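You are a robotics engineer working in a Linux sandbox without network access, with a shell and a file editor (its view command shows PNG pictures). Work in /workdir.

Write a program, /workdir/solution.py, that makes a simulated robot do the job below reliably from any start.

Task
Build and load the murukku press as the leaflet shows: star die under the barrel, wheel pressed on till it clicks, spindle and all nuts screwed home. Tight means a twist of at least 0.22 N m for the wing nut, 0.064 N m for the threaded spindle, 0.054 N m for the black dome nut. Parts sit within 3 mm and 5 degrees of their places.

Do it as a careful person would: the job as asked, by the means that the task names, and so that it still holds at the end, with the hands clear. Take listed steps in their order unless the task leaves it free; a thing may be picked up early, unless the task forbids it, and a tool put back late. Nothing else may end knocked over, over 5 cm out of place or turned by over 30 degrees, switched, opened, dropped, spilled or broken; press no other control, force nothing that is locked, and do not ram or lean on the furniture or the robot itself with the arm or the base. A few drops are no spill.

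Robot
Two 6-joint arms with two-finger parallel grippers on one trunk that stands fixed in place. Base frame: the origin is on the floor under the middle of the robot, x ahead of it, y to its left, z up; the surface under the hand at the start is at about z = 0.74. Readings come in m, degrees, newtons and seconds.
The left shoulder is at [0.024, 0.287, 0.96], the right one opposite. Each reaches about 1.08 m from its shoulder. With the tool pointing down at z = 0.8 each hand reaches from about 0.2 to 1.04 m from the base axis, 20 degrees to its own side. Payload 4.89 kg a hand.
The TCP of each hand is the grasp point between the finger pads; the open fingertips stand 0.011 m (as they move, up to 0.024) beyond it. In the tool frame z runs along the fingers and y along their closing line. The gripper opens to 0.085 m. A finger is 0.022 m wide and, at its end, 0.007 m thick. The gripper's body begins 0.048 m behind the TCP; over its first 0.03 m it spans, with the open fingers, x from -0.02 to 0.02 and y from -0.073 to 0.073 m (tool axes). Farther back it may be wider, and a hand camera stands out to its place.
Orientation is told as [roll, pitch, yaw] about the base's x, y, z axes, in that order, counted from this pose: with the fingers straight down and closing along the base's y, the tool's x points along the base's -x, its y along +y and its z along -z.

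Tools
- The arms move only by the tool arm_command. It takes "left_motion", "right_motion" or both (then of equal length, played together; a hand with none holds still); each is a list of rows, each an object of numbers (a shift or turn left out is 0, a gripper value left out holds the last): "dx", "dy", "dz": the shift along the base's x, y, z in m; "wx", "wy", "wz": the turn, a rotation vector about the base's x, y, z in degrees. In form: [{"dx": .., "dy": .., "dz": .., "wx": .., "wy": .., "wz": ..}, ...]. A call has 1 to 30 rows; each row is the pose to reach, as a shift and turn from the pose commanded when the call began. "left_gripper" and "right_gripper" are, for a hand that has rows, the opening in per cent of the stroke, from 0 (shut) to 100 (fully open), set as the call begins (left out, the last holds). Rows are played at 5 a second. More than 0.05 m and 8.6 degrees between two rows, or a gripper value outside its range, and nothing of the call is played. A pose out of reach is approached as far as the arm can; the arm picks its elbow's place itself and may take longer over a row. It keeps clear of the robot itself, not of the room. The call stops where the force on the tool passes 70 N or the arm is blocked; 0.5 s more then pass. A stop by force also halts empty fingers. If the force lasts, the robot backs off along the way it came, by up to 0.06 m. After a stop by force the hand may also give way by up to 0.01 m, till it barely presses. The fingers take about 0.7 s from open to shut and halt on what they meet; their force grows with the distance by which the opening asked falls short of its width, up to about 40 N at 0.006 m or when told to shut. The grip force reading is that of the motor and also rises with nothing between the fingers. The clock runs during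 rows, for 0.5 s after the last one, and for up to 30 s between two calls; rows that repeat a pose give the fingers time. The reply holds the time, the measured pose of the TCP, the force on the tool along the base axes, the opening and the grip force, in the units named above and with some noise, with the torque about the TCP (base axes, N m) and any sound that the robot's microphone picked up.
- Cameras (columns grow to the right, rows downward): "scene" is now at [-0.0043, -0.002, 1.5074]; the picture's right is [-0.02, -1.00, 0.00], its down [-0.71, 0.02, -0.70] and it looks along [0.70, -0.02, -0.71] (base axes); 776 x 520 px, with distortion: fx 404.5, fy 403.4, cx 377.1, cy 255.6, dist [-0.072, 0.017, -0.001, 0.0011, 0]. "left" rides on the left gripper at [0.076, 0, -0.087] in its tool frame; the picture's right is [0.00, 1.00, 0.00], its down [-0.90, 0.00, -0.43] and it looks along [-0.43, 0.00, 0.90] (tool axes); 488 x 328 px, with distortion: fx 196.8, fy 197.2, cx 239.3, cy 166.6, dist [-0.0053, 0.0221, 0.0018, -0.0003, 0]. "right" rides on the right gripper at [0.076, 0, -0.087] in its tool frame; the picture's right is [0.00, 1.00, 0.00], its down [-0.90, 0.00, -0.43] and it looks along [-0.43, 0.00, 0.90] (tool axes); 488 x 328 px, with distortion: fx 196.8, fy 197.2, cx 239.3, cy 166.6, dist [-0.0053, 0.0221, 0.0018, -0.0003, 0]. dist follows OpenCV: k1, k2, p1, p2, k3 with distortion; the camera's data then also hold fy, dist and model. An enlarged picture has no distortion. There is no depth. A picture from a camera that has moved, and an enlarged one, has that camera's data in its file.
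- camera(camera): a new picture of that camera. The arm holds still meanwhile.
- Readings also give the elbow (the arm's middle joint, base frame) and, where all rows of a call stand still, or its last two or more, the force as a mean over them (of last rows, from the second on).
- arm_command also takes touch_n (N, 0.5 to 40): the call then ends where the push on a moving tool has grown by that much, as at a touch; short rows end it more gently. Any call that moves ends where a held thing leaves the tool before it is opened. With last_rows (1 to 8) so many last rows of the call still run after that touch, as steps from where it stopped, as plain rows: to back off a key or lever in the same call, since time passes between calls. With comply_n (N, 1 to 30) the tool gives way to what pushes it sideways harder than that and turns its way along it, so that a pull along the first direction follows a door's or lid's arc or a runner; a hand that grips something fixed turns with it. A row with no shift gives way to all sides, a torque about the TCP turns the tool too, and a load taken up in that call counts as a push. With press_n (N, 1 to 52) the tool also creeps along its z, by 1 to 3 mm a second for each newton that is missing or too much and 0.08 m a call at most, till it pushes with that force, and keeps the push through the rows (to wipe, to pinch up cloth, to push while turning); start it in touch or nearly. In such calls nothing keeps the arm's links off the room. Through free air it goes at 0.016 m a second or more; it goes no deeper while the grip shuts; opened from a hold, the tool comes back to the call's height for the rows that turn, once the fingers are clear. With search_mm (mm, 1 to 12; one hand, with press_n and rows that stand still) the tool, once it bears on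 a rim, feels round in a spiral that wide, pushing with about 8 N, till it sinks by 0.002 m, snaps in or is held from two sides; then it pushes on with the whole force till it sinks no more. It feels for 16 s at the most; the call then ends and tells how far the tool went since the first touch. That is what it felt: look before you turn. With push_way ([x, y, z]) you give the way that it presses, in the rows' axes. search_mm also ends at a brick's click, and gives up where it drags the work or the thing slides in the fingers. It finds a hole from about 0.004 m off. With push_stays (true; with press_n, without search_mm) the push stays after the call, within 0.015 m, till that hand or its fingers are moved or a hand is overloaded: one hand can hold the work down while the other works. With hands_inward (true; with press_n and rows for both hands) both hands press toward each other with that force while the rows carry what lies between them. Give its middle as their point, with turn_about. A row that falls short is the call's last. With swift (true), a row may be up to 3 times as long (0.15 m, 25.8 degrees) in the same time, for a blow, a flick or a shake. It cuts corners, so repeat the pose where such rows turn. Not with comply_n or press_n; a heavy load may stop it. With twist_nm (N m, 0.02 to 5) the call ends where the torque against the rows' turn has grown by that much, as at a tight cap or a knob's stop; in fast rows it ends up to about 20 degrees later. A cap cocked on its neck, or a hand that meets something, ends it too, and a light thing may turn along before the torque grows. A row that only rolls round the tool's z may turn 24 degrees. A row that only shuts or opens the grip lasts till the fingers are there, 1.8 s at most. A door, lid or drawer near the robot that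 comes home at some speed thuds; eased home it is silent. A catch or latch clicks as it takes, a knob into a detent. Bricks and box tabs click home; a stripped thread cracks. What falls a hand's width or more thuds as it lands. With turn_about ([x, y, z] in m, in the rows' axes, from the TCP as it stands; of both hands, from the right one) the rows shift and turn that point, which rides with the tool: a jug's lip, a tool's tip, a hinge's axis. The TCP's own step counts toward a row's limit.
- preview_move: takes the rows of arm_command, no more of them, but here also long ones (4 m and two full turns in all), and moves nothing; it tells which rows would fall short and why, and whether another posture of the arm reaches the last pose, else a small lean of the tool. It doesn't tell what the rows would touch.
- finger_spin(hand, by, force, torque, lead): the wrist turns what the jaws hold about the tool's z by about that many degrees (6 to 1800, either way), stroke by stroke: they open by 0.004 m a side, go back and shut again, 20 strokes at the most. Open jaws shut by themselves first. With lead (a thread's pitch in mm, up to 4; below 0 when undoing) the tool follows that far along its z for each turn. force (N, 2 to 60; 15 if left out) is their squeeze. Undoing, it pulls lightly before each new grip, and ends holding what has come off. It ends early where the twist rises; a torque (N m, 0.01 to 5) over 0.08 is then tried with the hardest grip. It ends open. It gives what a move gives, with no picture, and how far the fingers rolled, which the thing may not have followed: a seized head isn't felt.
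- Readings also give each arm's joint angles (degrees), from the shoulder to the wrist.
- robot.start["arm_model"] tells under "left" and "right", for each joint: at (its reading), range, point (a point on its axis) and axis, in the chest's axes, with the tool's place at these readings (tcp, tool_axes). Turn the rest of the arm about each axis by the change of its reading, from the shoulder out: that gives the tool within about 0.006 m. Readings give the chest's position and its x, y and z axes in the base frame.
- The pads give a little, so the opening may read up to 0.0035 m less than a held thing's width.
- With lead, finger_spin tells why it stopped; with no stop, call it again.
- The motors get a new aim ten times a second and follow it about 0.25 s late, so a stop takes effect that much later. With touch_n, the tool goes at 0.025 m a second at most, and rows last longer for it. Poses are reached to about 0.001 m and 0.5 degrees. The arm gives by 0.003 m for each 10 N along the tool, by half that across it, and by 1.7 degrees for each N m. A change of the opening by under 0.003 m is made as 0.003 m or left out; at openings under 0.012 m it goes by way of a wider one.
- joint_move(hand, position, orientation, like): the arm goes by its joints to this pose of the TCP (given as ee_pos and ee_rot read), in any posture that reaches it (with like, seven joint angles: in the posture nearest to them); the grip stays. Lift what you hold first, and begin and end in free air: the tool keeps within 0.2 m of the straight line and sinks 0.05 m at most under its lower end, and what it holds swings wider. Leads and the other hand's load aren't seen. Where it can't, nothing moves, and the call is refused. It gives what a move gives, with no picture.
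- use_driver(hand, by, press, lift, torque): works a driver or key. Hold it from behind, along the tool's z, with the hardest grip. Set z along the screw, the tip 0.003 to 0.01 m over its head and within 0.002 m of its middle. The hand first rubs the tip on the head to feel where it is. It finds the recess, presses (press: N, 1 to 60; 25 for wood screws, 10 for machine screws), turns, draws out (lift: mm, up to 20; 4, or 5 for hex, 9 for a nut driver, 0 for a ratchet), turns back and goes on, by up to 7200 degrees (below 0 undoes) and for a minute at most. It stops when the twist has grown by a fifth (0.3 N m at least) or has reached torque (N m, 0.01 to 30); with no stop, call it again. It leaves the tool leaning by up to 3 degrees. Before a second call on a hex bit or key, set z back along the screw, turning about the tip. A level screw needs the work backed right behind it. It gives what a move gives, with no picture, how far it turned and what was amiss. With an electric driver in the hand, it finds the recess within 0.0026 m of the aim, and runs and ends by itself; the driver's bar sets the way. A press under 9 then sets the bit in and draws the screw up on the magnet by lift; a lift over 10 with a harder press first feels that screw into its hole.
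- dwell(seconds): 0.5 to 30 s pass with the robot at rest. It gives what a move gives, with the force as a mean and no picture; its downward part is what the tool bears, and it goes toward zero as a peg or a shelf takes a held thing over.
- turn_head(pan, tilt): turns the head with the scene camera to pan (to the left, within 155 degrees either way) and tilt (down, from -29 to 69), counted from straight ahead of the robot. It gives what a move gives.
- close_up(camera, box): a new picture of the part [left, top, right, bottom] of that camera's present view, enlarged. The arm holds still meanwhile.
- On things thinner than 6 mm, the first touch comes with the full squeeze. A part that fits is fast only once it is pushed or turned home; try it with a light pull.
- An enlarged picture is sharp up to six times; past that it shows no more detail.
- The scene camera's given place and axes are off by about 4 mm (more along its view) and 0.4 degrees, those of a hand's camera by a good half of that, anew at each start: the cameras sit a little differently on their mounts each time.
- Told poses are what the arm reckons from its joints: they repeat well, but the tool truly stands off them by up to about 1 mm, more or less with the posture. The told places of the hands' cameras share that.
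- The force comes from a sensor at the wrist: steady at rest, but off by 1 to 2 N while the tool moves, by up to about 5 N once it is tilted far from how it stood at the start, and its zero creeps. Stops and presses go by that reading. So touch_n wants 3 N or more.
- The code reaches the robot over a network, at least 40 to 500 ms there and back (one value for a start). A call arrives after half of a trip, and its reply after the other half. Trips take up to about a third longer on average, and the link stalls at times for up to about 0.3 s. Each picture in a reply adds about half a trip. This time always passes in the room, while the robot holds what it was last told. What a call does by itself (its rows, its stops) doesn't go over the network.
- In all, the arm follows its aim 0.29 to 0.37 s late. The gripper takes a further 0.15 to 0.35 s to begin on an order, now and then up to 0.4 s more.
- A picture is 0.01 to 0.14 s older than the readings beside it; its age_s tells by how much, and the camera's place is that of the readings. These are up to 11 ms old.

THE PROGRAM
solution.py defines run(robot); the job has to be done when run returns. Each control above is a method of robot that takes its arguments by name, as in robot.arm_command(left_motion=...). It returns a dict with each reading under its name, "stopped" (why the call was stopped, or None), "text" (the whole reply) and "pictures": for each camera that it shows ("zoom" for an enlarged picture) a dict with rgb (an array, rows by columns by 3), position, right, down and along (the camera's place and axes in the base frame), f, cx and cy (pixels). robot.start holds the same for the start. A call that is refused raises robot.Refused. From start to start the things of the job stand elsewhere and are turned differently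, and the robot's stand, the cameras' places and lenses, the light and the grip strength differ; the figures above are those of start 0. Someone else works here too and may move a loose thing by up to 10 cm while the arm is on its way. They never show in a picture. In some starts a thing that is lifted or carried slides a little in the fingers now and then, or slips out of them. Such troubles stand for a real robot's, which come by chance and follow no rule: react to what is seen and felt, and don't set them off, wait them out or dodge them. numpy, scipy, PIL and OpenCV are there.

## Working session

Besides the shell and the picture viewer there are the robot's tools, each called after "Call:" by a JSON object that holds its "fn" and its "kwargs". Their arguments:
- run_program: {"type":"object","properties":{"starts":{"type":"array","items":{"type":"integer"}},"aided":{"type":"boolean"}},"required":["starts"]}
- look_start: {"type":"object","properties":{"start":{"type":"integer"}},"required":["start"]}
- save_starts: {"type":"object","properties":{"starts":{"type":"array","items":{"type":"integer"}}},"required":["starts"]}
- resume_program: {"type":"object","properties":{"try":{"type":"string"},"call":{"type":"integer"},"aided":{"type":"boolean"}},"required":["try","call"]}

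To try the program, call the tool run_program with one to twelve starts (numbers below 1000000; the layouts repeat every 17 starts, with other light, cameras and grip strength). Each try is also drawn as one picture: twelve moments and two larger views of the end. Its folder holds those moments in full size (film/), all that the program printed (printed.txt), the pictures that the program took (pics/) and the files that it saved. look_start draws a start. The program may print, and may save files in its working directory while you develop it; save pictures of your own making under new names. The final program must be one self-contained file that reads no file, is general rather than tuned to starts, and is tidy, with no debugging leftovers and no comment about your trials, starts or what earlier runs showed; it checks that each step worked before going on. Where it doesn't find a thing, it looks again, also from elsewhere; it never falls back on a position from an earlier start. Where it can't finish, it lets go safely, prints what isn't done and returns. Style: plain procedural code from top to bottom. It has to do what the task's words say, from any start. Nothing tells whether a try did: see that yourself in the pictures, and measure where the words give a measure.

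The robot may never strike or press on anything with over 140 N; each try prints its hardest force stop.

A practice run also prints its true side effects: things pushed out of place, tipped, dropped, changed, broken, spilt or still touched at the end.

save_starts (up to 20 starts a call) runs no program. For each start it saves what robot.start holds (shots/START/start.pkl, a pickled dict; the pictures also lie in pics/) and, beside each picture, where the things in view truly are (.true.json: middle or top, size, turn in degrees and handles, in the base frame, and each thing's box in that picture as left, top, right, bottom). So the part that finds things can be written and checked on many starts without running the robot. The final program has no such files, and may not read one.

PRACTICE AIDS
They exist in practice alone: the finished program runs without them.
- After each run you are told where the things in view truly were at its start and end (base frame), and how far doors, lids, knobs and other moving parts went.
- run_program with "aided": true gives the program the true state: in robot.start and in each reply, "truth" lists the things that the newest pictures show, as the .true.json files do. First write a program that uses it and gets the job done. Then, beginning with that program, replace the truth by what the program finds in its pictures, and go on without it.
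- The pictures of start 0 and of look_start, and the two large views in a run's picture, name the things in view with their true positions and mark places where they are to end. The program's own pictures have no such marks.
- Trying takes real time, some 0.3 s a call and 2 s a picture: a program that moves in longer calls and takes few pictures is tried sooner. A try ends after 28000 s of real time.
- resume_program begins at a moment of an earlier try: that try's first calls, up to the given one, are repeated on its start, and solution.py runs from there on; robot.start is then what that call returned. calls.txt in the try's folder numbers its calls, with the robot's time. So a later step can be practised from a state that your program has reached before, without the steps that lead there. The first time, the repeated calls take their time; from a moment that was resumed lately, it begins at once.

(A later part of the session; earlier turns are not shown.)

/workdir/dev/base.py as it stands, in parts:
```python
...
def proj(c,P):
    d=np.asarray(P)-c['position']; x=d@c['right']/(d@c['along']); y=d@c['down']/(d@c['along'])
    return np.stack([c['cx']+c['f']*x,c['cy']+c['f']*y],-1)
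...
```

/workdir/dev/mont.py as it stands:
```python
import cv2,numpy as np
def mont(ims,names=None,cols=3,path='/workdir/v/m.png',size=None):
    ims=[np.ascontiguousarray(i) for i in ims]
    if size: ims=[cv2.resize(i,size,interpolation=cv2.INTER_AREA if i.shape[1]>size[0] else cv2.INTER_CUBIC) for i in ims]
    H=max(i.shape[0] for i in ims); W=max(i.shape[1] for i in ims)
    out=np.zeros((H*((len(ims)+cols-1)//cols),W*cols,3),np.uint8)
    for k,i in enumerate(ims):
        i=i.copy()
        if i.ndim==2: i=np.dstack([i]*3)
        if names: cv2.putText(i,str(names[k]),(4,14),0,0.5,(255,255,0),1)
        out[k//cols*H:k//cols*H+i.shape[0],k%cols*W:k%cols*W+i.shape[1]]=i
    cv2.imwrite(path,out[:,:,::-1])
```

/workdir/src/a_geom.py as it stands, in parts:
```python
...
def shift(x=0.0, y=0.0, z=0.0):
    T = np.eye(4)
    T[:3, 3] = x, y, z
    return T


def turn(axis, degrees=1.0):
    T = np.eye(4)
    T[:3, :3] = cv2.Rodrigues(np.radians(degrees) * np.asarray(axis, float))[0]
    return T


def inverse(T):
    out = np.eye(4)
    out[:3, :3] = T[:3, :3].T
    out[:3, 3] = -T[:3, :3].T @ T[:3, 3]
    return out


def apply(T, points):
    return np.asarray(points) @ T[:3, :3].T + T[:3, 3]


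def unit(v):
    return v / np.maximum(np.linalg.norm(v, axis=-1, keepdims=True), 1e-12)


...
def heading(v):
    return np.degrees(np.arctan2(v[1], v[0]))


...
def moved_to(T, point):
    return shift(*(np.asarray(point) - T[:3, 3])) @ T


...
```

View /workdir/v/m1.png

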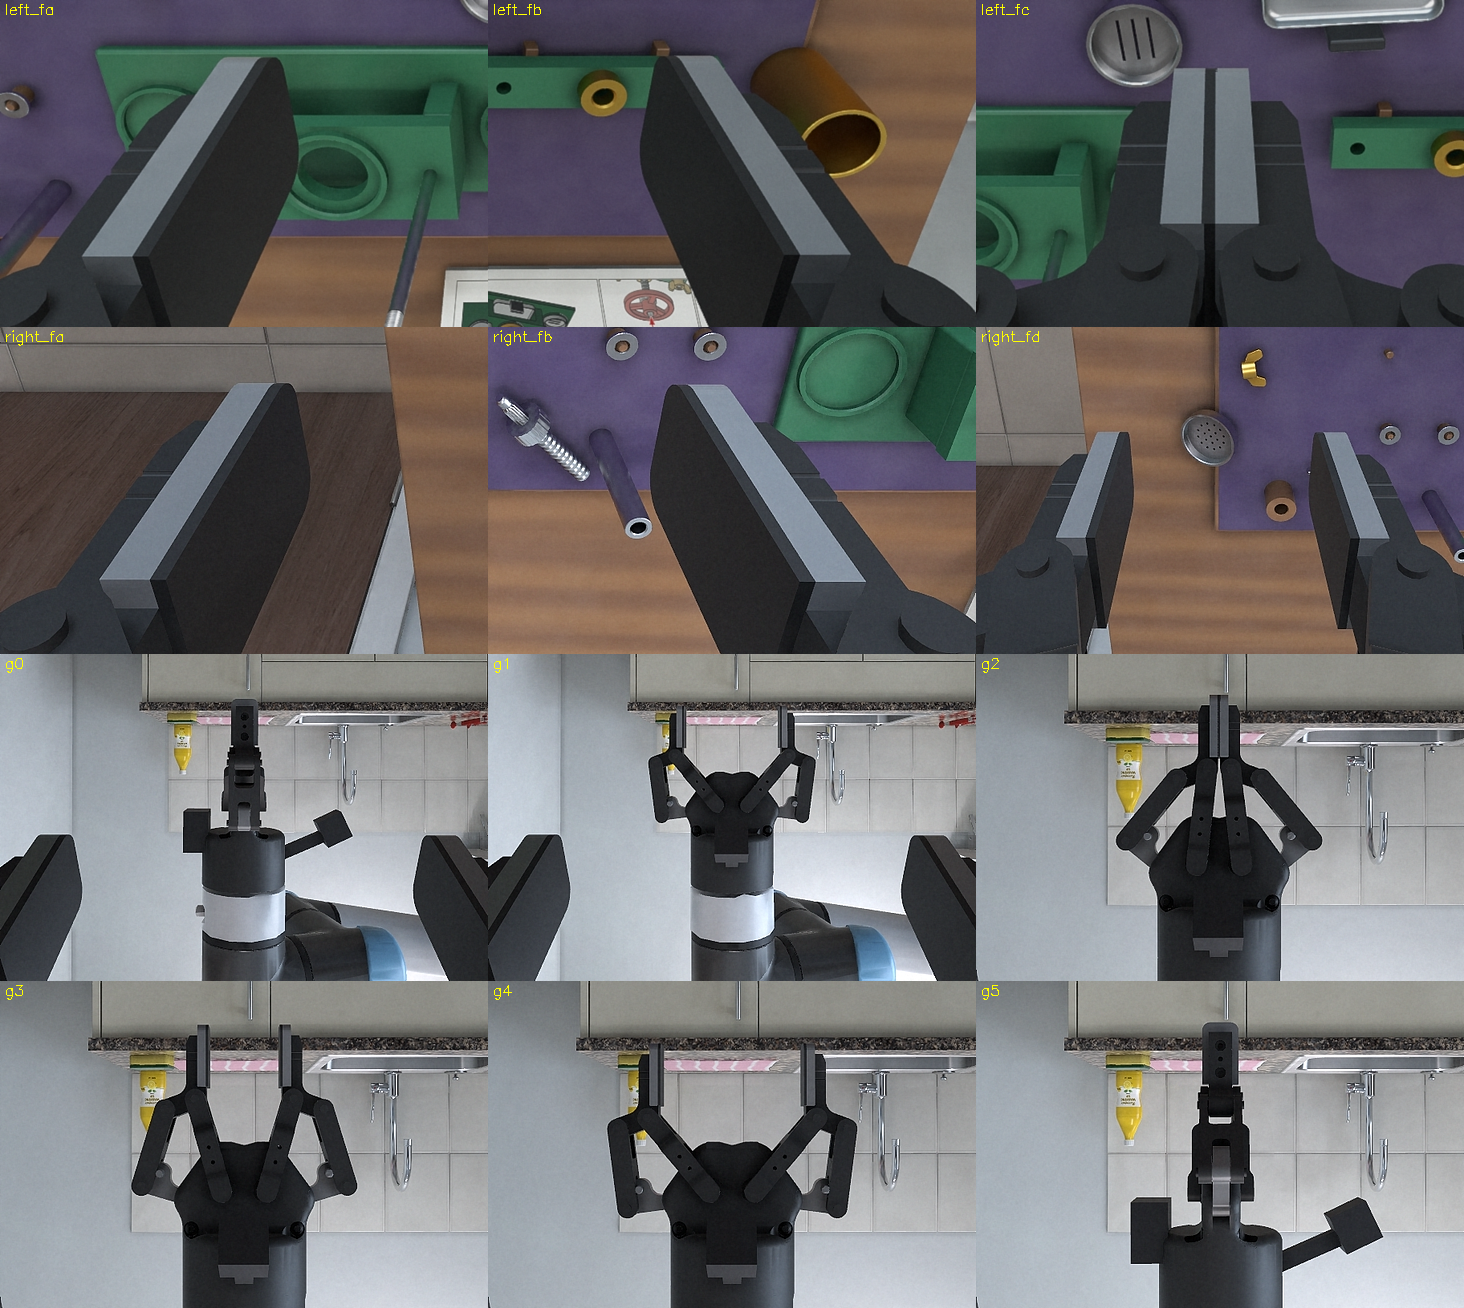

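```bash
cd /workdir; cat > src/b_shapes.py <<'EOF'
# ---------------------------------------------------------------- shapes (given in mm)

def ring(inner, outer, low, high, x=0.0, y=0.0, top=None):
    """A tube along z; top is its outer radius at the upper end if it tapers."""
    top = outer if top is None else top
    return {"ring": MM * np.array([x, y, inner, outer, top, low, high])}


def prism(outline, low, high, pose=np.eye(4), corners=True):
    """A convex outline, counter-clockwise, raised from low to high."""
    outline = MM * np.array(outline, float)
    under, over = (np.c_[outline, np.full(len(outline), MM * z)] for z in (low, high))
    sides = unit(np.cross(np.roll(under, -1, 0) - under, Z))
    normals = np.r_[sides, [-Z, Z]] @ pose[:3, :3].T
    under, over = apply(pose, under), apply(pose, over)
    lines = [(loop[i - 1], loop[i]) for loop in (under, over) for i in range(len(loop))]
    lines += list(zip(under, over)) if corners else []
    return {"normals": normals, "offsets": np.sum(normals * np.r_[under, under[:1], over[:1]], 1),
            "lines": np.array(lines)}


def box(x0, x1, y0, y1, z0, z1, pose=np.eye(4)):
    return prism([(x0, y0), (x1, y0), (x1, y1), (x0, y1)], z0, z1, pose)


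def hidden(shape, points, eye):
    """Which of the points the shape hides from the eye."""
    ray = eye - points
    ray[np.abs(ray) < 1e-9] = 1e-9
    out = np.zeros(len(points), bool)
    skin = 0.15 * MM
    for solid in shape:
        if "ring" in solid:
            x, y, inner, outer, top, low, high = solid["ring"]
            ends = (np.array([[low + skin], [high - skin]]) - points[:, 2]) / ray[:, 2]
            flat = points[:, :2] - (x, y)
            a, b, c = np.sum(ray[:, :2] ** 2, 1), np.sum(flat * ray[:, :2], 1), np.sum(flat ** 2, 1)
            wall, bore = (np.sqrt(np.maximum(b * b - a * (c - r * r), 0))
                          for r in (min(outer, top) - skin, inner + skin))
            enter = np.maximum(np.maximum(ends.min(0), (-b - wall) / a), 0)
            leave = np.minimum(ends.max(0), (-b + wall) / a)
            out |= (enter < leave) & ~((inner > 0) & (enter >= (-b - bore) / a) & (leave <= (-b + bore) / a))
        else:
            slope = ray @ solid["normals"].T + 1e-12
            cross = (solid["offsets"] - skin - points @ solid["normals"].T) / slope
            enter = np.maximum(np.where(slope < 0, cross, 0).max(1), 0)
            out |= enter < np.where(slope > 0, cross, 1).min(1)
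    return out


def edge_points(shape, eye, step):
    """Points and directions along the edges and outlines of the shape that the eye sees."""
    points, ways, lines = [], [], []
    for solid in shape:
        if "ring" not in solid:
            lines += list(solid["lines"])
            continue
        x, y, inner, outer, top, low, high = solid["ring"]
        for r, z in {(outer, low), (top, high), (inner, low), (inner, high)}:
            a = np.linspace(0, 2 * np.pi, int(2 * np.pi * r / step), endpoint=False)
            points.append(np.c_[x + r * np.cos(a), y + r * np.sin(a), np.full(len(a), z)])
            ways.append(np.c_[-np.sin(a), np.cos(a), 0 * a])
        to_eye = eye - (x, y, low)
        facing = (outer + (top - outer) * to_eye[2] / (high - low)) / max(np.hypot(*to_eye[:2]), 1e-9)
        if abs(facing) < 0.95:
            for a in np.arctan2(to_eye[1], to_eye[0]) + np.arccos(facing) * np.array([-1, 1]):
                lines.append([(x + r * np.cos(a), y + r * np.sin(a), z) for r, z in ((outer, low), (top, high))])
    for a, b in np.array(lines).reshape(-1, 2, 3):
        count = int(np.linalg.norm(b - a) / step + 0.6)
        points.append(a + np.outer((np.arange(count) + 0.5) / max(count, 1), b - a))
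        ways.append(np.tile(unit(b - a), (count, 1)))
    points, ways = np.concatenate(points), np.concatenate(ways)
    seen = ~hidden(shape, points, eye)
    return points[seen], ways[seen]


EOF
cat > src/d_fit.py <<'EOF'
# ---------------------------------------------------------------- fitting shapes to pictures

def make_view(picture, lens=np.eye(4), blocks=()):
    """A picture with its camera frame; blocks are (shape, pose) pairs that stand in the way."""
    eye = np.eye(4)
    axes = np.array([picture[k] for k in ("right", "down", "along")]).T
    eye[:3, :3], eye[:3, 3] = Rotation.from_matrix(axes).as_matrix(), picture["position"]
    rgb = np.asarray(picture["rgb"])
    return {"rgb": rgb, "tone": np.log(cv2.GaussianBlur(rgb.astype(np.float32), (0, 0), 0.8) + 20),
            "eye": eye @ lens, "f": picture["f"], "centre": np.array([picture["cx"], picture["cy"]]),
            "blocks": list(blocks)}


def project(view, points):
    local = apply(inverse(view["eye"]), points)
    return view["centre"] + view["f"] * local[..., :2] / np.maximum(local[..., 2:], 1e-3)


def rays(view, pixels):
    flat = (np.asarray(pixels, float) - view["centre"]) / view["f"]
    return unit(np.concatenate([flat, np.ones_like(flat[..., :1])], -1)) @ view["eye"][:3, :3].T


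def at_height(view, pixels, z):
    way = rays(view, pixels)
    return view["eye"][:3, 3] + way * (z - view["eye"][2, 3]) / way[..., 2:]


def sample(image, pixels):
    pixels = pixels.astype(np.float32)
    return cv2.remap(image, pixels[..., 0], pixels[..., 1], cv2.INTER_LINEAR, borderMode=cv2.BORDER_REPLICATE)


def pixel_size(view, point):
    return np.linalg.norm(point - view["eye"][:3, 3]) / view["f"]


def outline_in(view, shape, pose, spacing):
    """The shape's visible edge points (in its own frame), their pixels and the pixels' normals."""
    eye = view["eye"][:3, 3]
    points, ways = edge_points(shape, apply(inverse(pose), eye), spacing * pixel_size(view, pose[:3, 3]))
    world = apply(pose, points)
    pixels = project(view, world)
    along = unit(project(view, apply(pose, points + 1e-4 * ways)) - pixels)
    keep = np.all((pixels > 3) & (pixels < np.array(view["rgb"].shape[1::-1]) - 4), 1)
    for other, place in view["blocks"]:
        keep &= ~hidden(other, apply(inverse(place), world), apply(inverse(place), eye))
    return points[keep], pixels[keep], along[keep, ::-1] * (1, -1)


def nearest_edges(view, pixels, normals, reach):
    """For each pixel, the distance along its normal to the likeliest edge, and how clear that is."""
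    steps = np.arange(-np.ceil(reach) - 2, np.ceil(reach) + 2.1, 0.5)
    line = pixels[:, None] + steps[:, None] * normals[:, None]
    side = normals[:, None, ::-1] * (1, -1)
    tone = sum(sample(view["tone"], line + k * side) for k in (-2, 0, 2)) / 3
    slope = np.linalg.norm(tone[:, 2:] - tone[:, :-2], axis=2)
    before, here, after = slope[:, :-2], slope[:, 1:-1], slope[:, 2:]
    where = steps[2:-2] + 0.25 * (before - after) / np.minimum(before - 2 * here + after, -1e-6)
    clear = here ** 2 / (here ** 2 + 0.06 ** 2) * (here >= before) * (here > after)
    best = np.argmax(clear * np.exp(-np.minimum(0.5 * (where / (0.6 * reach)) ** 2, 30)), 1)
    rows = np.arange(len(pixels))
    return np.clip(where[rows, best], -2 * reach, 2 * reach), clear[rows, best]


def nudge(x):
    """A small shift (mm) and turn (degrees) as a frame."""
    return shift(*MM * x[:3]) @ turn(x[3:6])


def refine(scenes, spread, reaches=(8, 6, 4, 3, 2, 2), spacing=6):
    """Fits the parameters x, expected within spread of zero, so that the (view, shape, pose) triples
    of scenes(x) lie on the pictures' edges. Gives x and the share of the edges found in each view."""
    spread = np.asarray(spread, float)
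    x = np.zeros(len(spread))
    for reach in reaches:
        A, b, shares = np.diag(1 / spread ** 2), -x / spread ** 2, []
        varied = [scenes(x + 0.01 * e) for e in np.eye(len(x))]
        for i, (view, shape, pose) in enumerate(scenes(x)):
            points, pixels, normals = outline_in(view, shape, pose, spacing)
            if len(points) < 8:
                shares.append(0.0)
                continue
            miss, clear = nearest_edges(view, pixels, normals, reach)
            J = np.array([np.sum((project(v[i][0], apply(v[i][2], points)) - pixels) * normals, 1) / 0.01
                          for v in varied]).T
            weight = clear / (1 + (miss / (0.5 * reach)) ** 2) ** 2 * spacing / (6 * reach ** 2)
            A += J.T @ (J * weight[:, None])
            b += J.T @ (weight * miss)
            shares.append(float(np.mean(clear * np.exp(-0.5 * (miss / 1.5) ** 2))))
        x = x + np.linalg.solve(A, b)
    return x, np.array(shares)


def fit_pose(views, shape, guess, spread, axes=np.eye(4), **options):
    """The shape's pose near the guess; spread is the doubt along and about the given axes."""
    at = moved_to(axes, guess[:3, 3])
    rest = inverse(at) @ guess
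    x, shares = refine(lambda x: [(view, shape, at @ nudge(x) @ rest) for view in views], spread, **options)
    return at @ nudge(x) @ rest, shares


EOF
cat > dev/lib.py <<'EOF'
import sys,glob,pickle,json,time
sys.path.insert(0,'/workdir/dev')
from mont import mont
for _f in sorted(glob.glob('/workdir/src/*.py')): exec(compile(open(_f).read(),_f,'exec'))
np.set_printoptions(precision=4,suppress=True,linewidth=170)
def draw(view,shape,pose,img=None,col=(0,255,0),spacing=5,k=1):
    if img is None:
        img=view['rgb'].copy()
        if k!=1: img=cv2.resize(img,None,fx=k,fy=k,interpolation=cv2.INTER_CUBIC)
    _,px,_=outline_in(view,shape,pose,spacing)
    for u,v in (px+0.5)*k-0.5: cv2.circle(img,(int(round(u*8)),int(round(v*8))),6,col,-1,cv2.LINE_AA,3)
    return img
def rect(view,T,x0,x1,y0,y1,res=0.1,grid=5):
    xs=np.arange(x0,x1,res); ys=np.arange(y1,y0,-res)
    P=np.stack(np.broadcast_arrays(xs[None,:],ys[:,None],0*xs[None,:]),-1)*MM
    im=sample(view['rgb'],project(view,apply(T,P))).copy()
    ov=im.copy()
    for x in range(int(np.ceil(x0/grid))*grid,int(x1),grid):
        u=int((x-x0)/res); cv2.line(ov,(u,0),(u,im.shape[0]),(0,255,255),1); cv2.putText(im,str(x),(u+1,im.shape[0]-3),0,0.35,(255,255,0),1); cv2.putText(ov,str(x),(u+1,im.shape[0]-3),0,0.35,(255,255,0),1)
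    for y in range(int(np.ceil(y0/grid))*grid,int(y1),grid):
        v=int((y1-y)/res); cv2.line(ov,(0,v),(im.shape[1],v),(0,255,255),1); cv2.putText(im,str(y),(1,v-2),0,0.35,(255,255,0),1); cv2.putText(ov,str(y),(1,v-2),0,0.35,(255,255,0),1)
    return cv2.addWeighted(im,0.7,ov,0.3,0)
EOF
cat > /tmp/t.py <<'EOF'
exec(open('/workdir/dev/lib.py').read())
d=pickle.load(open('/workdir/runs/005_start0/cal.pkl','rb'))
L={}
for h in HANDS:
    ks=[k for k in d if k.startswith(h+'_cal')]
    V=[make_view(d[k]) for k in ks]
    if h=='right':
        def sh(x): return [ring(4.5+x[1],10+x[0],-2,0,y=s*(27.5+x[2])) for s in (-1,1)]
        T0=shift(0.785,-0.2375,0.764)
    else:
        def sh(x): return [box(-15,15,-73,73,0,12),ring(6+x[1],13+x[0],12,22)]
        T0=shift(0.765,0.295,0.762)
    S=sh([0,0,0])
    def sc(x): return [(dict(v,eye=v['eye']@nudge(x)),S,T0@nudge(x[6:])) for v in V]
    x,s=refine(sc,[3,3,3,.4,.4,.4,3,3,3,1,1,1],reaches=(30,20,15,10,8,6,4,3,2,2))
    print(h,x,s.round(2))
    L[h]=x
    mont([draw(*t) for t in sc(x)][:12],None,4,f'/workdir/v/m_{h}.png')
    for t in sc(x):
        p,s=fit_pose([t[0]],S,t[2],[3,3,.01,.01,.01,1]); print(((p-t[2])[:2,3]*1000).round(2),end=' ')
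    print()
pickle.dump(L,open('/tmp/L.pkl','wb'))
EOF
python3 /tmp/t.py
```

```text
left [ 1.9443 -0.3291  3.4069 -0.205  -0.1931  0.1065 -0.1858 -0.3886  1.1579 -0.0465  0.0979  0.0506] [0.82 0.76 0.79 0.79 0.84 0.84 0.77 0.76 0.81 0.85 0.77 0.81 0.76 0.78]
[-0.17  0.05] [0.23 0.31] [-0.07 -0.01] [ 0.07 -0.39] [0.04 0.02] [-0.05 -0.01] [0.17 0.5 ] [-0.07 -0.33] [ 0.02 -0.31] [-0.01 -0.01] [ 0.04 -0.08] [0.   0.04] [0.02 0.23] [0.01 0.02] 
right [-0.6333  0.2068  2.3779  0.1632 -0.0515 -0.2349  0.6478 -0.2109  0.6716 -0.0065  0.081   0.1613] [0.87 0.88 0.83 0.85 0.87 0.82 0.82 0.84 0.86 0.82 0.83 0.81 0.86 0.88]
[0.04 0.19] [0.07 0.1 ] [0.17 0.01] [-0.21 -0.08] [-0.02 -0.03] [ 0.24 -0.03] [-0.13 -0.27] [-0.13  0.14] [-0.14 -0.07] [0.1  0.15] [-0.14 -0.24] [0.05 0.15] [ 0.02 -0.09] [0.02 0.01] 
```

View /workdir/v/m_left.png

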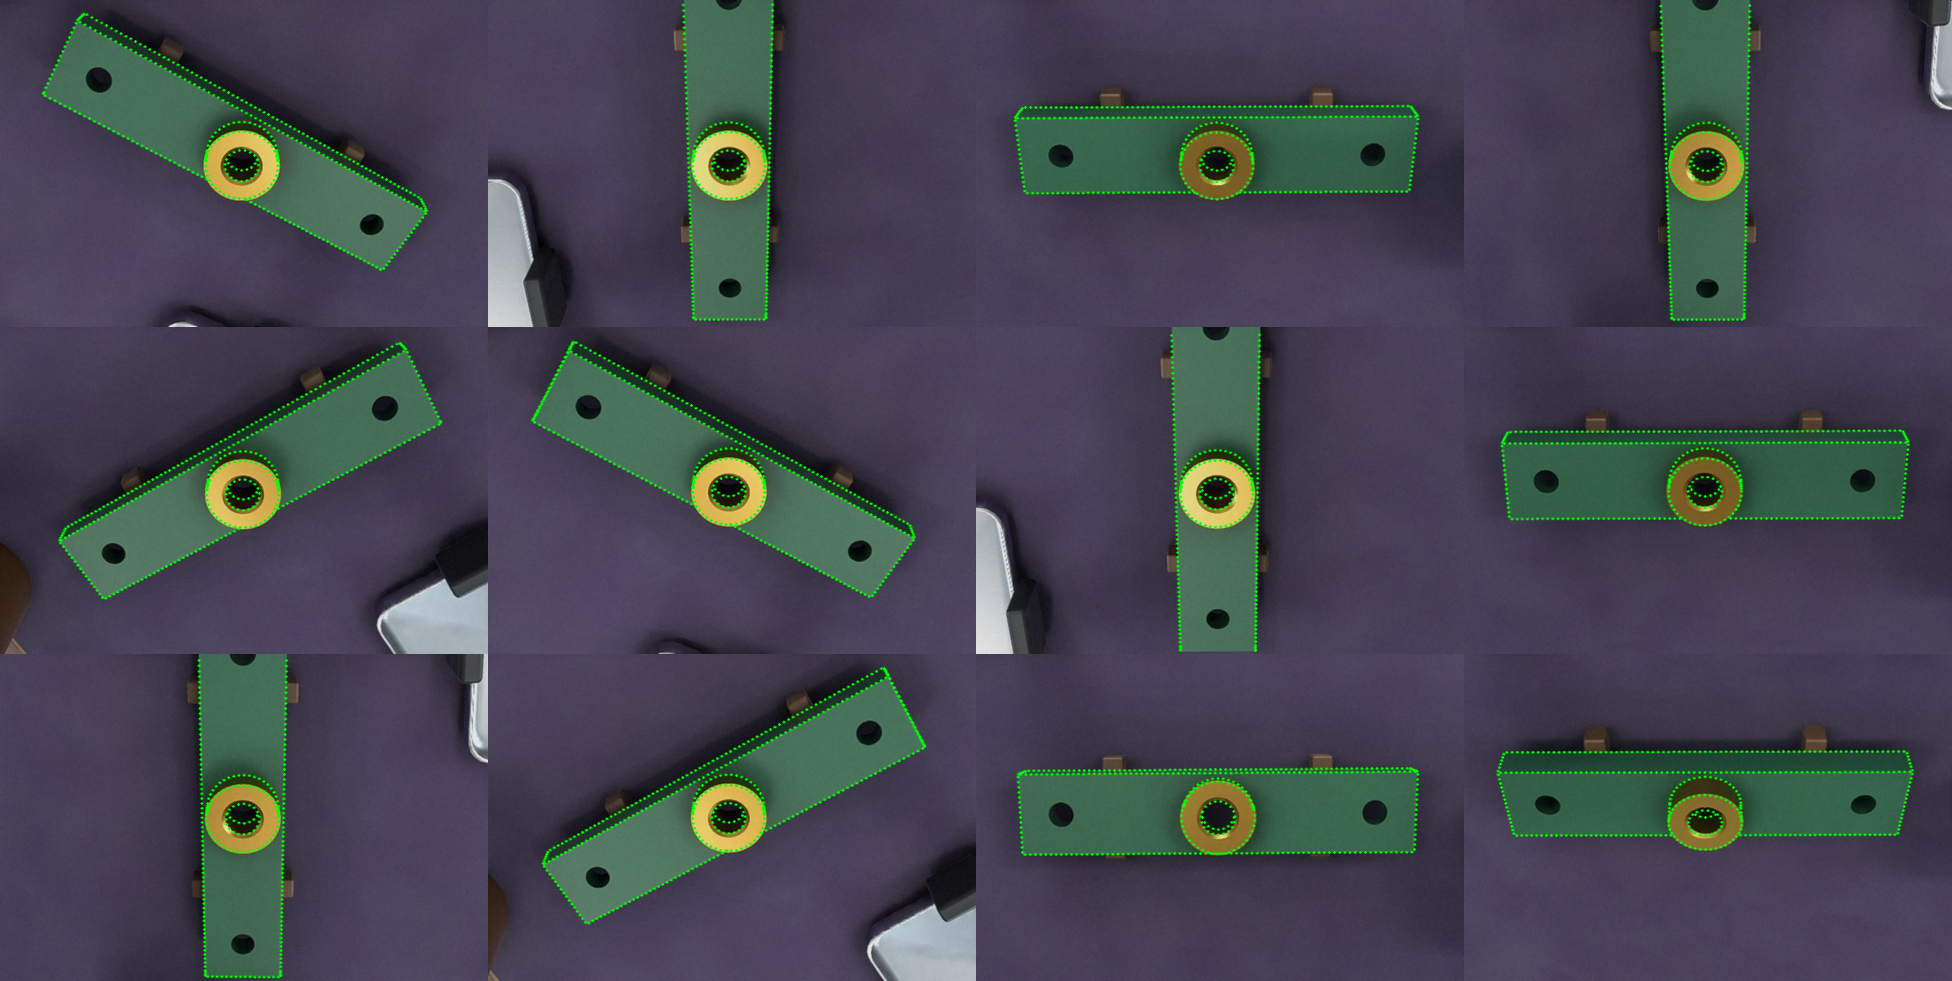

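```bash
cd /workdir; cat > /tmp/t.py <<'EOF'
exec(open('/workdir/dev/lib.py').read())
d=pickle.load(open('/workdir/runs/005_start0/cal.pkl','rb')); L=pickle.load(open('/tmp/L.pkl','rb'))
def tl(p):
    T=np.eye(4); T[:3,:3]=p['tool'][1]; T[:3,3]=p['tool'][0]; return T
ims=[]
F=np.eye(4); F[:3,:3]=np.array([Y,Z,X]).T
for h in HANDS:
    print(h, 'cam in tool'); 
    E=np.mean([inverse(tl(d[k]))@make_view(d[k])['eye'] for k in d if k.startswith(h+'_')],0); print(E)
    for k,(a,b) in (('fa',(-55,-35)),('fb',(35,55)),('fc',(-10,10))):
        p=d[h+'_'+k]; v=make_view(p,nudge(L[h]))
        ims.append(rect(v,tl(p)@shift(x=0.011)@F,a,b,-32,28,0.08))
mont(ims,None,6,'/workdir/v/m1.png')
ims=[]
for k,yaw,w in (('g2',90,0),('g3',90,43),('g4',90,85),('g5',0,0)):
    v=make_view(d[k],nudge(L['right'])); T=shift(.55,.12,1.05)@turn(Z,yaw)@DOWN
    G=F if yaw else turn(X,90)
    ims.append(rect(v,T@G,-100,110,-150,30,0.3,10))
mont(ims,None,2,'/workdir/v/m2.png')
EOF
python3 /tmp/t.py
```

```text
left cam in tool
[[ 0.0011 -0.9027 -0.4302  0.0757]
 [ 1.      0.001   0.0004 -0.0001]
 [ 0.0001 -0.4302  0.9027 -0.0872]
 [ 0.      0.      0.      1.    ]]
right cam in tool
[[ 0.0009 -0.9028 -0.4301  0.0754]
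 [ 1.      0.0009  0.0003 -0.0001]
 [ 0.0001 -0.4301  0.9028 -0.0876]
 [ 0.      0.      0.      1.    ]]
```

View /workdir/v/m1.png

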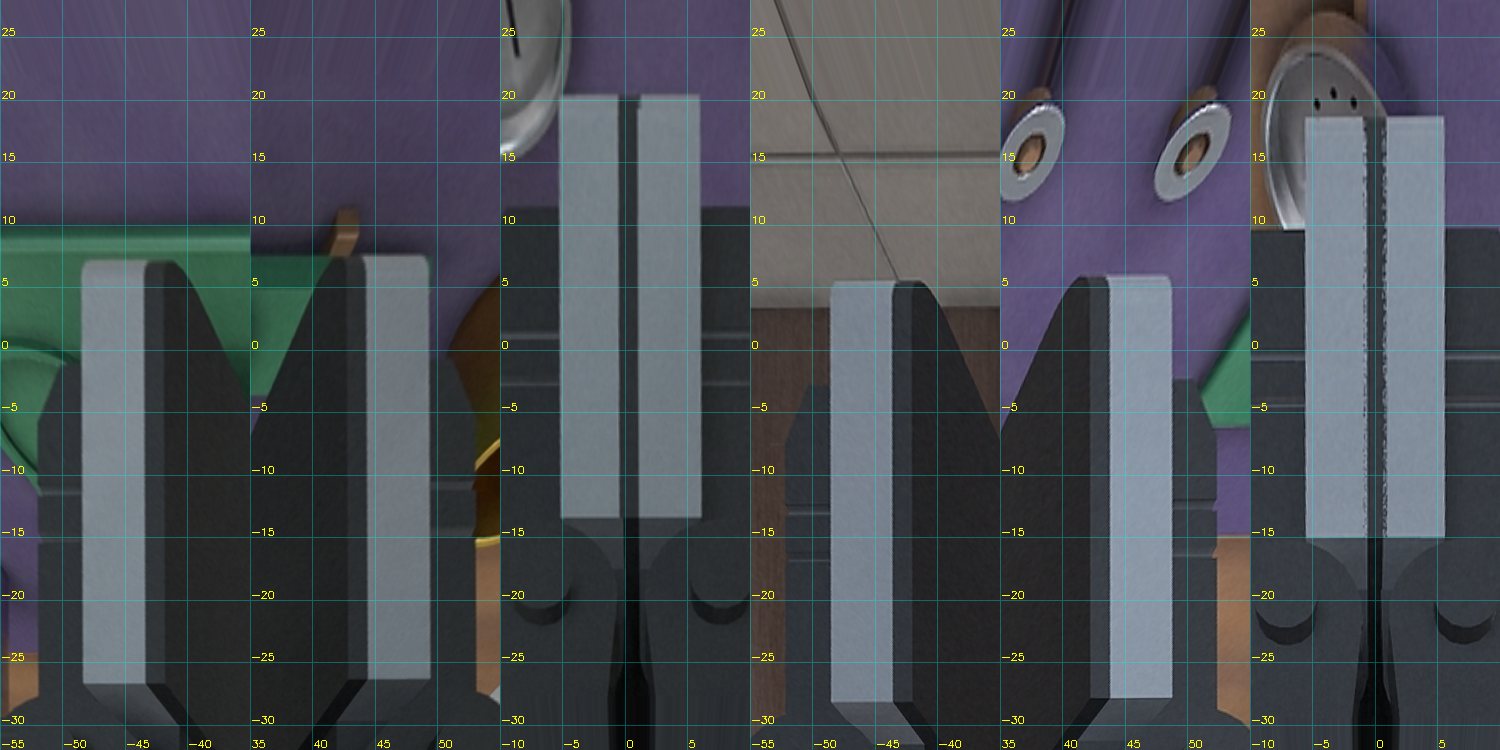

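View /workdir/v/m2.png

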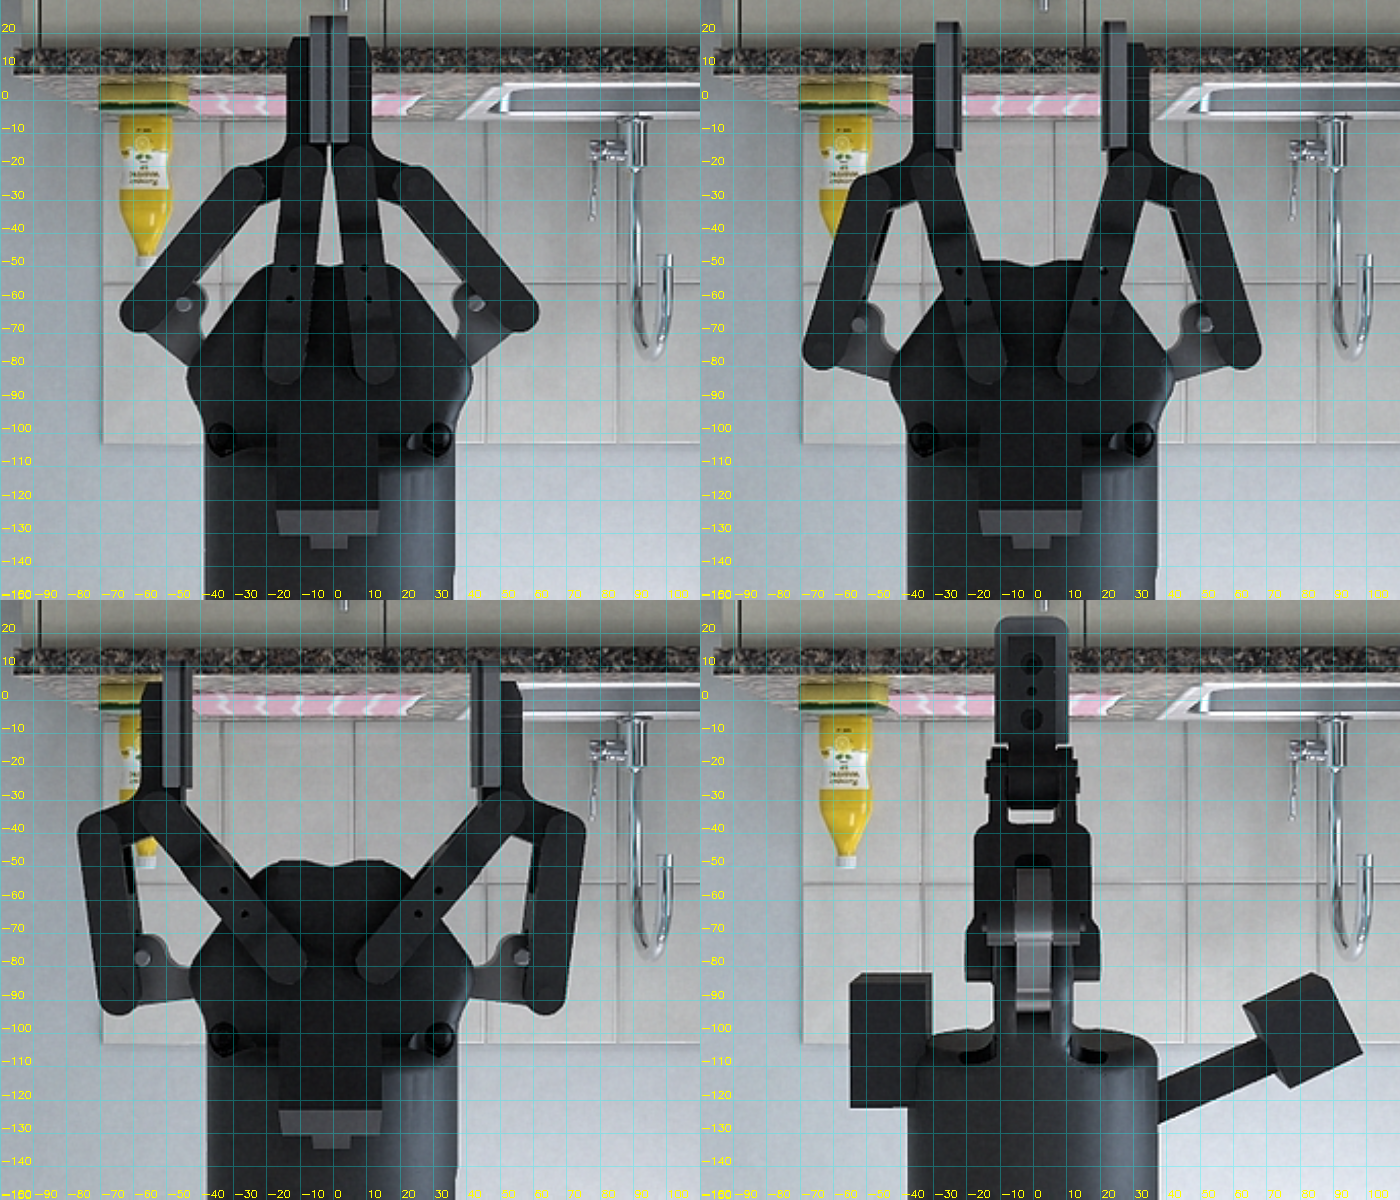

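```bash
cd /workdir; cat > /tmp/t.py <<'EOF'
exec(open('/workdir/dev/lib.py').read())
d=pickle.load(open('/workdir/runs/004_start0/survey.pkl','rb')); L=pickle.load(open('/tmp/L.pkl','rb'))
def V(k): return make_view(d[k],nudge(L['left' if k[:-1] in ('barrel','dough','pan','die1','bridge','piston','base') else 'right']))
a=rect(V('wing10'),shift(.6012,-.3182,.7607)@turn(Z,54),-22,22,-14,14,0.06,2)
b=rect(V('spindle0'),shift(.856,-.307,.7637)@turn(Z,-17+90)@turn(Y,0),-55,55,-18,18,0.08,5)
c=rect(V('pan0'),shift(.639,.227,.767)@turn(Z,93),-65,65,-65,65,0.2,5)
mont([a,c],None,2,'/workdir/v/m1.png')
v=V('spindle0'); p=at_height(v,np.array([[624,1025-981],[838,1263-981]])-[488,0],0.764); print(p, heading(p[0]-p[1]))
b=rect(v,shift(.8565,-.3072,.7635)@turn(Z,heading(p[0]-p[1]))@turn(Y,-7),-55,55,-18,18,0.075,5)
mont([b],None,1,'/workdir/v/m2.png')
EOF
python3 /tmp/t.py
```

```text
[[ 0.8202 -0.3397  0.764 ]
 [ 0.8924 -0.2753  0.764 ]] -138.26293730765215
```

View /workdir/v/m1.png

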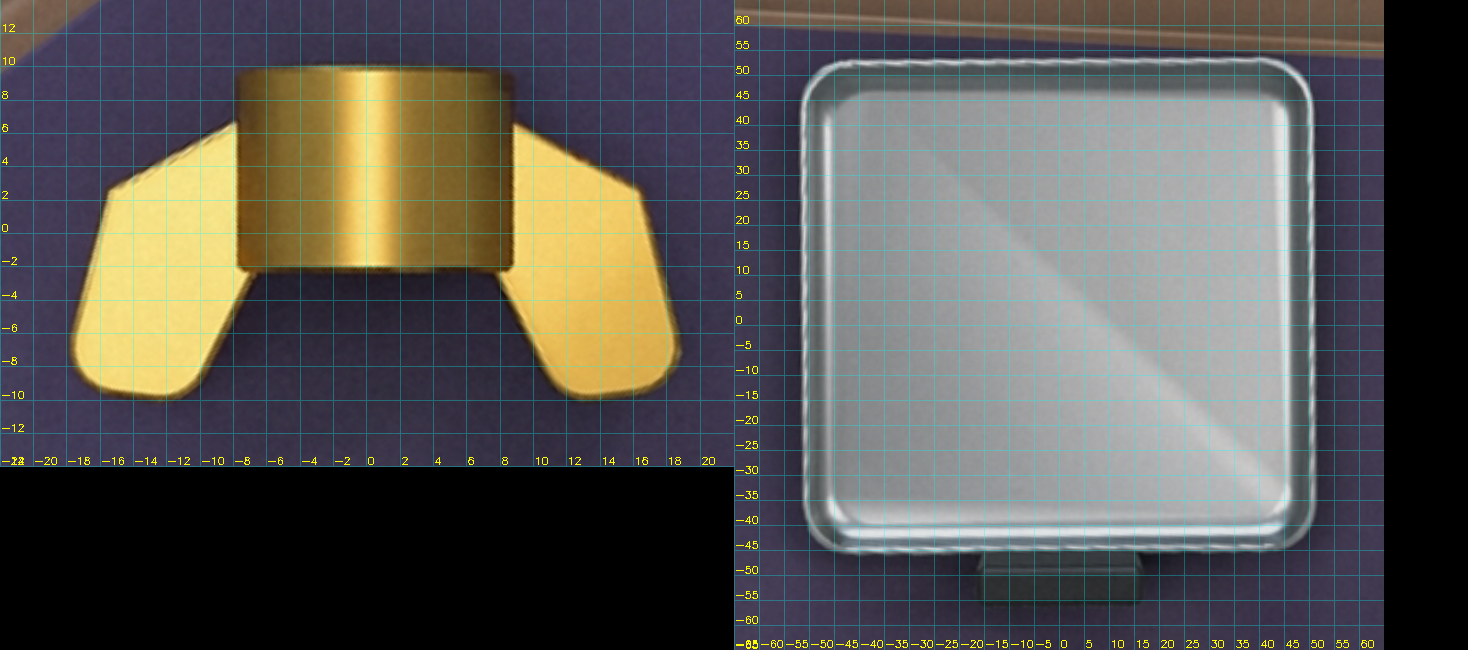

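View /workdir/v/m2.png

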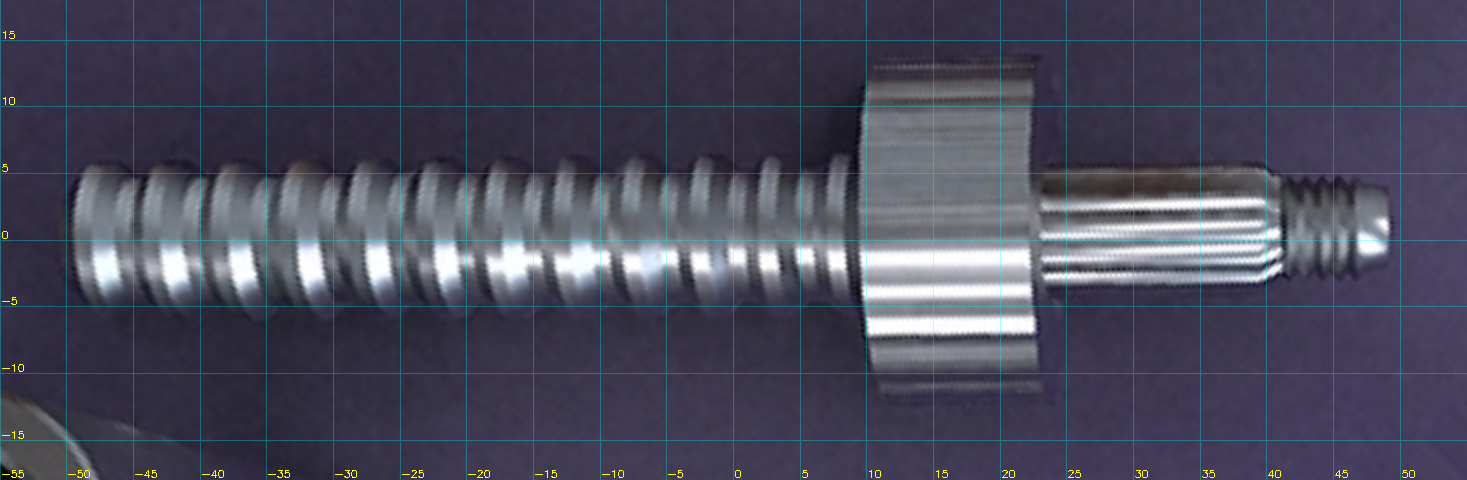

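```bash
cd /workdir; cat > /tmp/t.py <<'EOF'
exec(open('/workdir/dev/lib.py').read())
d=pickle.load(open('/workdir/runs/004_start0/survey.pkl','rb')); L=pickle.load(open('/tmp/L.pkl','rb'))
def V(k): return make_view(d[k],nudge(L['left' if k[:-1] in ('barrel','dough','pan','die1','bridge','piston','base') else 'right']))
def tri(*obs):
    A=np.zeros((3,3));b=np.zeros(3)
    for v,u,w in obs:
        p=v['eye'][:3,3];r=rays(v,[u,w]);M=np.eye(3)-np.outer(r,r);A+=M;b+=M@p
    return np.linalg.solve(A,b)
b0,b1,b2=V('base0'),V('base1'),V('base2')
O=np.array([.8,0,.752])
print('ring centre',1000*(tri((b0,240,839-654),(b1,730-488,837-654),(b2,1218-976,833-654))-O))
print('plate front right',1000*(tri((b0,37,749-654),(b1,503-488,727-654),(b2,980-976,726-654))-O))
print('plate front left',1000*(tri((b0,454,747-654),(b1,958-488,728-654),(b2,1454-976,724-654))-O))
print('table front right',1000*(tri((b0,127,786-654),(b1,617-488,799-654),(b2,1103-976,807-654))-O))
print('table front left',1000*(tri((b0,350,783-654),(b1,843-488,799-654),(b2,1332-976,806-654))-O))
print('side ring',1000*(tri((b0,403,825-654),(b1,889-488,793-654),(b2,1376-976,779-654))-O))
print('stop',1000*(at_height(b0,np.array([[198,897-654],[303,894-654],[198,903-654]]),0.77)-O))
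import PIL.Image
def load(n):
    c=json.load(open(f'/workdir/runs/003_start0/pics/{n}.json')); c['rgb']=np.array(PIL.Image.open(f'/workdir/runs/003_start0/pics/{n}.png').convert('RGB')); return make_view(c)
s8=load('008_zoom'); s9=load('009_zoom'); s10=load('010_zoom'); s11=load('011_zoom'); s3=load('003_zoom')
print('scene plate corner',1000*(at_height(s8,np.array([[68,415],[729,408]]),0.759)-O))
print('mat corners',1000*(at_height(s10,np.array([[262,30],[84,498],[77,509]]),0.752)-O),1000*(at_height(s11,np.array([[750,388],[759,399]]),0.752)-O),1000*(at_height(s9,np.array([[534,192]]),0.752)-O))
print('pegs',1000*(at_height(s11,np.array([[149,154],[319,152],[342,286]]),0.760)-O))
print('tube',1000*(tri((V('tube0'),1230-976,147),(V('tube1'),250,533-327))-O))
print('leaflet foot',1000*(at_height(s3,np.array([[110,492],[705,487],[708,336]]),0.74)-O))
r=rays(s3,np.array([[57,39],[694,38]])); p=s3['eye'][:3,3]; f=at_height(s3,np.array([[110,492],[705,487]]),0.74)
print('top',1000*(p+r[0]*(f[0,1]-p[1])/r[0,1]-O))
EOF
python3 /tmp/t.py
```

```text
ring centre [ 4.4864 -0.1912 53.3878]
plate front right [ -52.1057 -151.0439    6.1049]
plate front left [-52.2941 149.8963   6.681 ]
table front right [-30.2567 -71.4075  52.829 ]
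table front left [-31.6258  70.9413  53.7625]
side ring [  3.7957 115.4377  10.0865]
stop [[ 57.202  -39.9732  18.    ]
 [ 55.2442  40.024   18.    ]
 [ 62.0553 -40.3023  18.    ]]
scene plate corner [[ -52.4508  157.9363    7.    ]
 [ -55.2552 -144.3975    7.    ]]
mat corners [[ 112.5035  437.1306    0.    ]
 [-220.2307  435.0836    0.    ]
 [-226.4391  436.327     0.    ]] [[-227.0982 -417.5335    0.    ]
 [-232.6669 -419.3565    0.    ]] [[ 102.7039 -417.9079    0.    ]]
pegs [[ -99.9945 -193.1787    8.    ]
 [-100.5986 -267.1967    8.    ]
 [-176.6378 -261.9913    8.    ]]
tube [  60.4111 -365.252    28.3992]
leaflet foot [[159.2899 480.7434 -12.    ]
 [154.6234  53.4525 -12.    ]
 [346.587   55.0746 -12.    ]]
top [317.1534 480.7434 249.9177]
```

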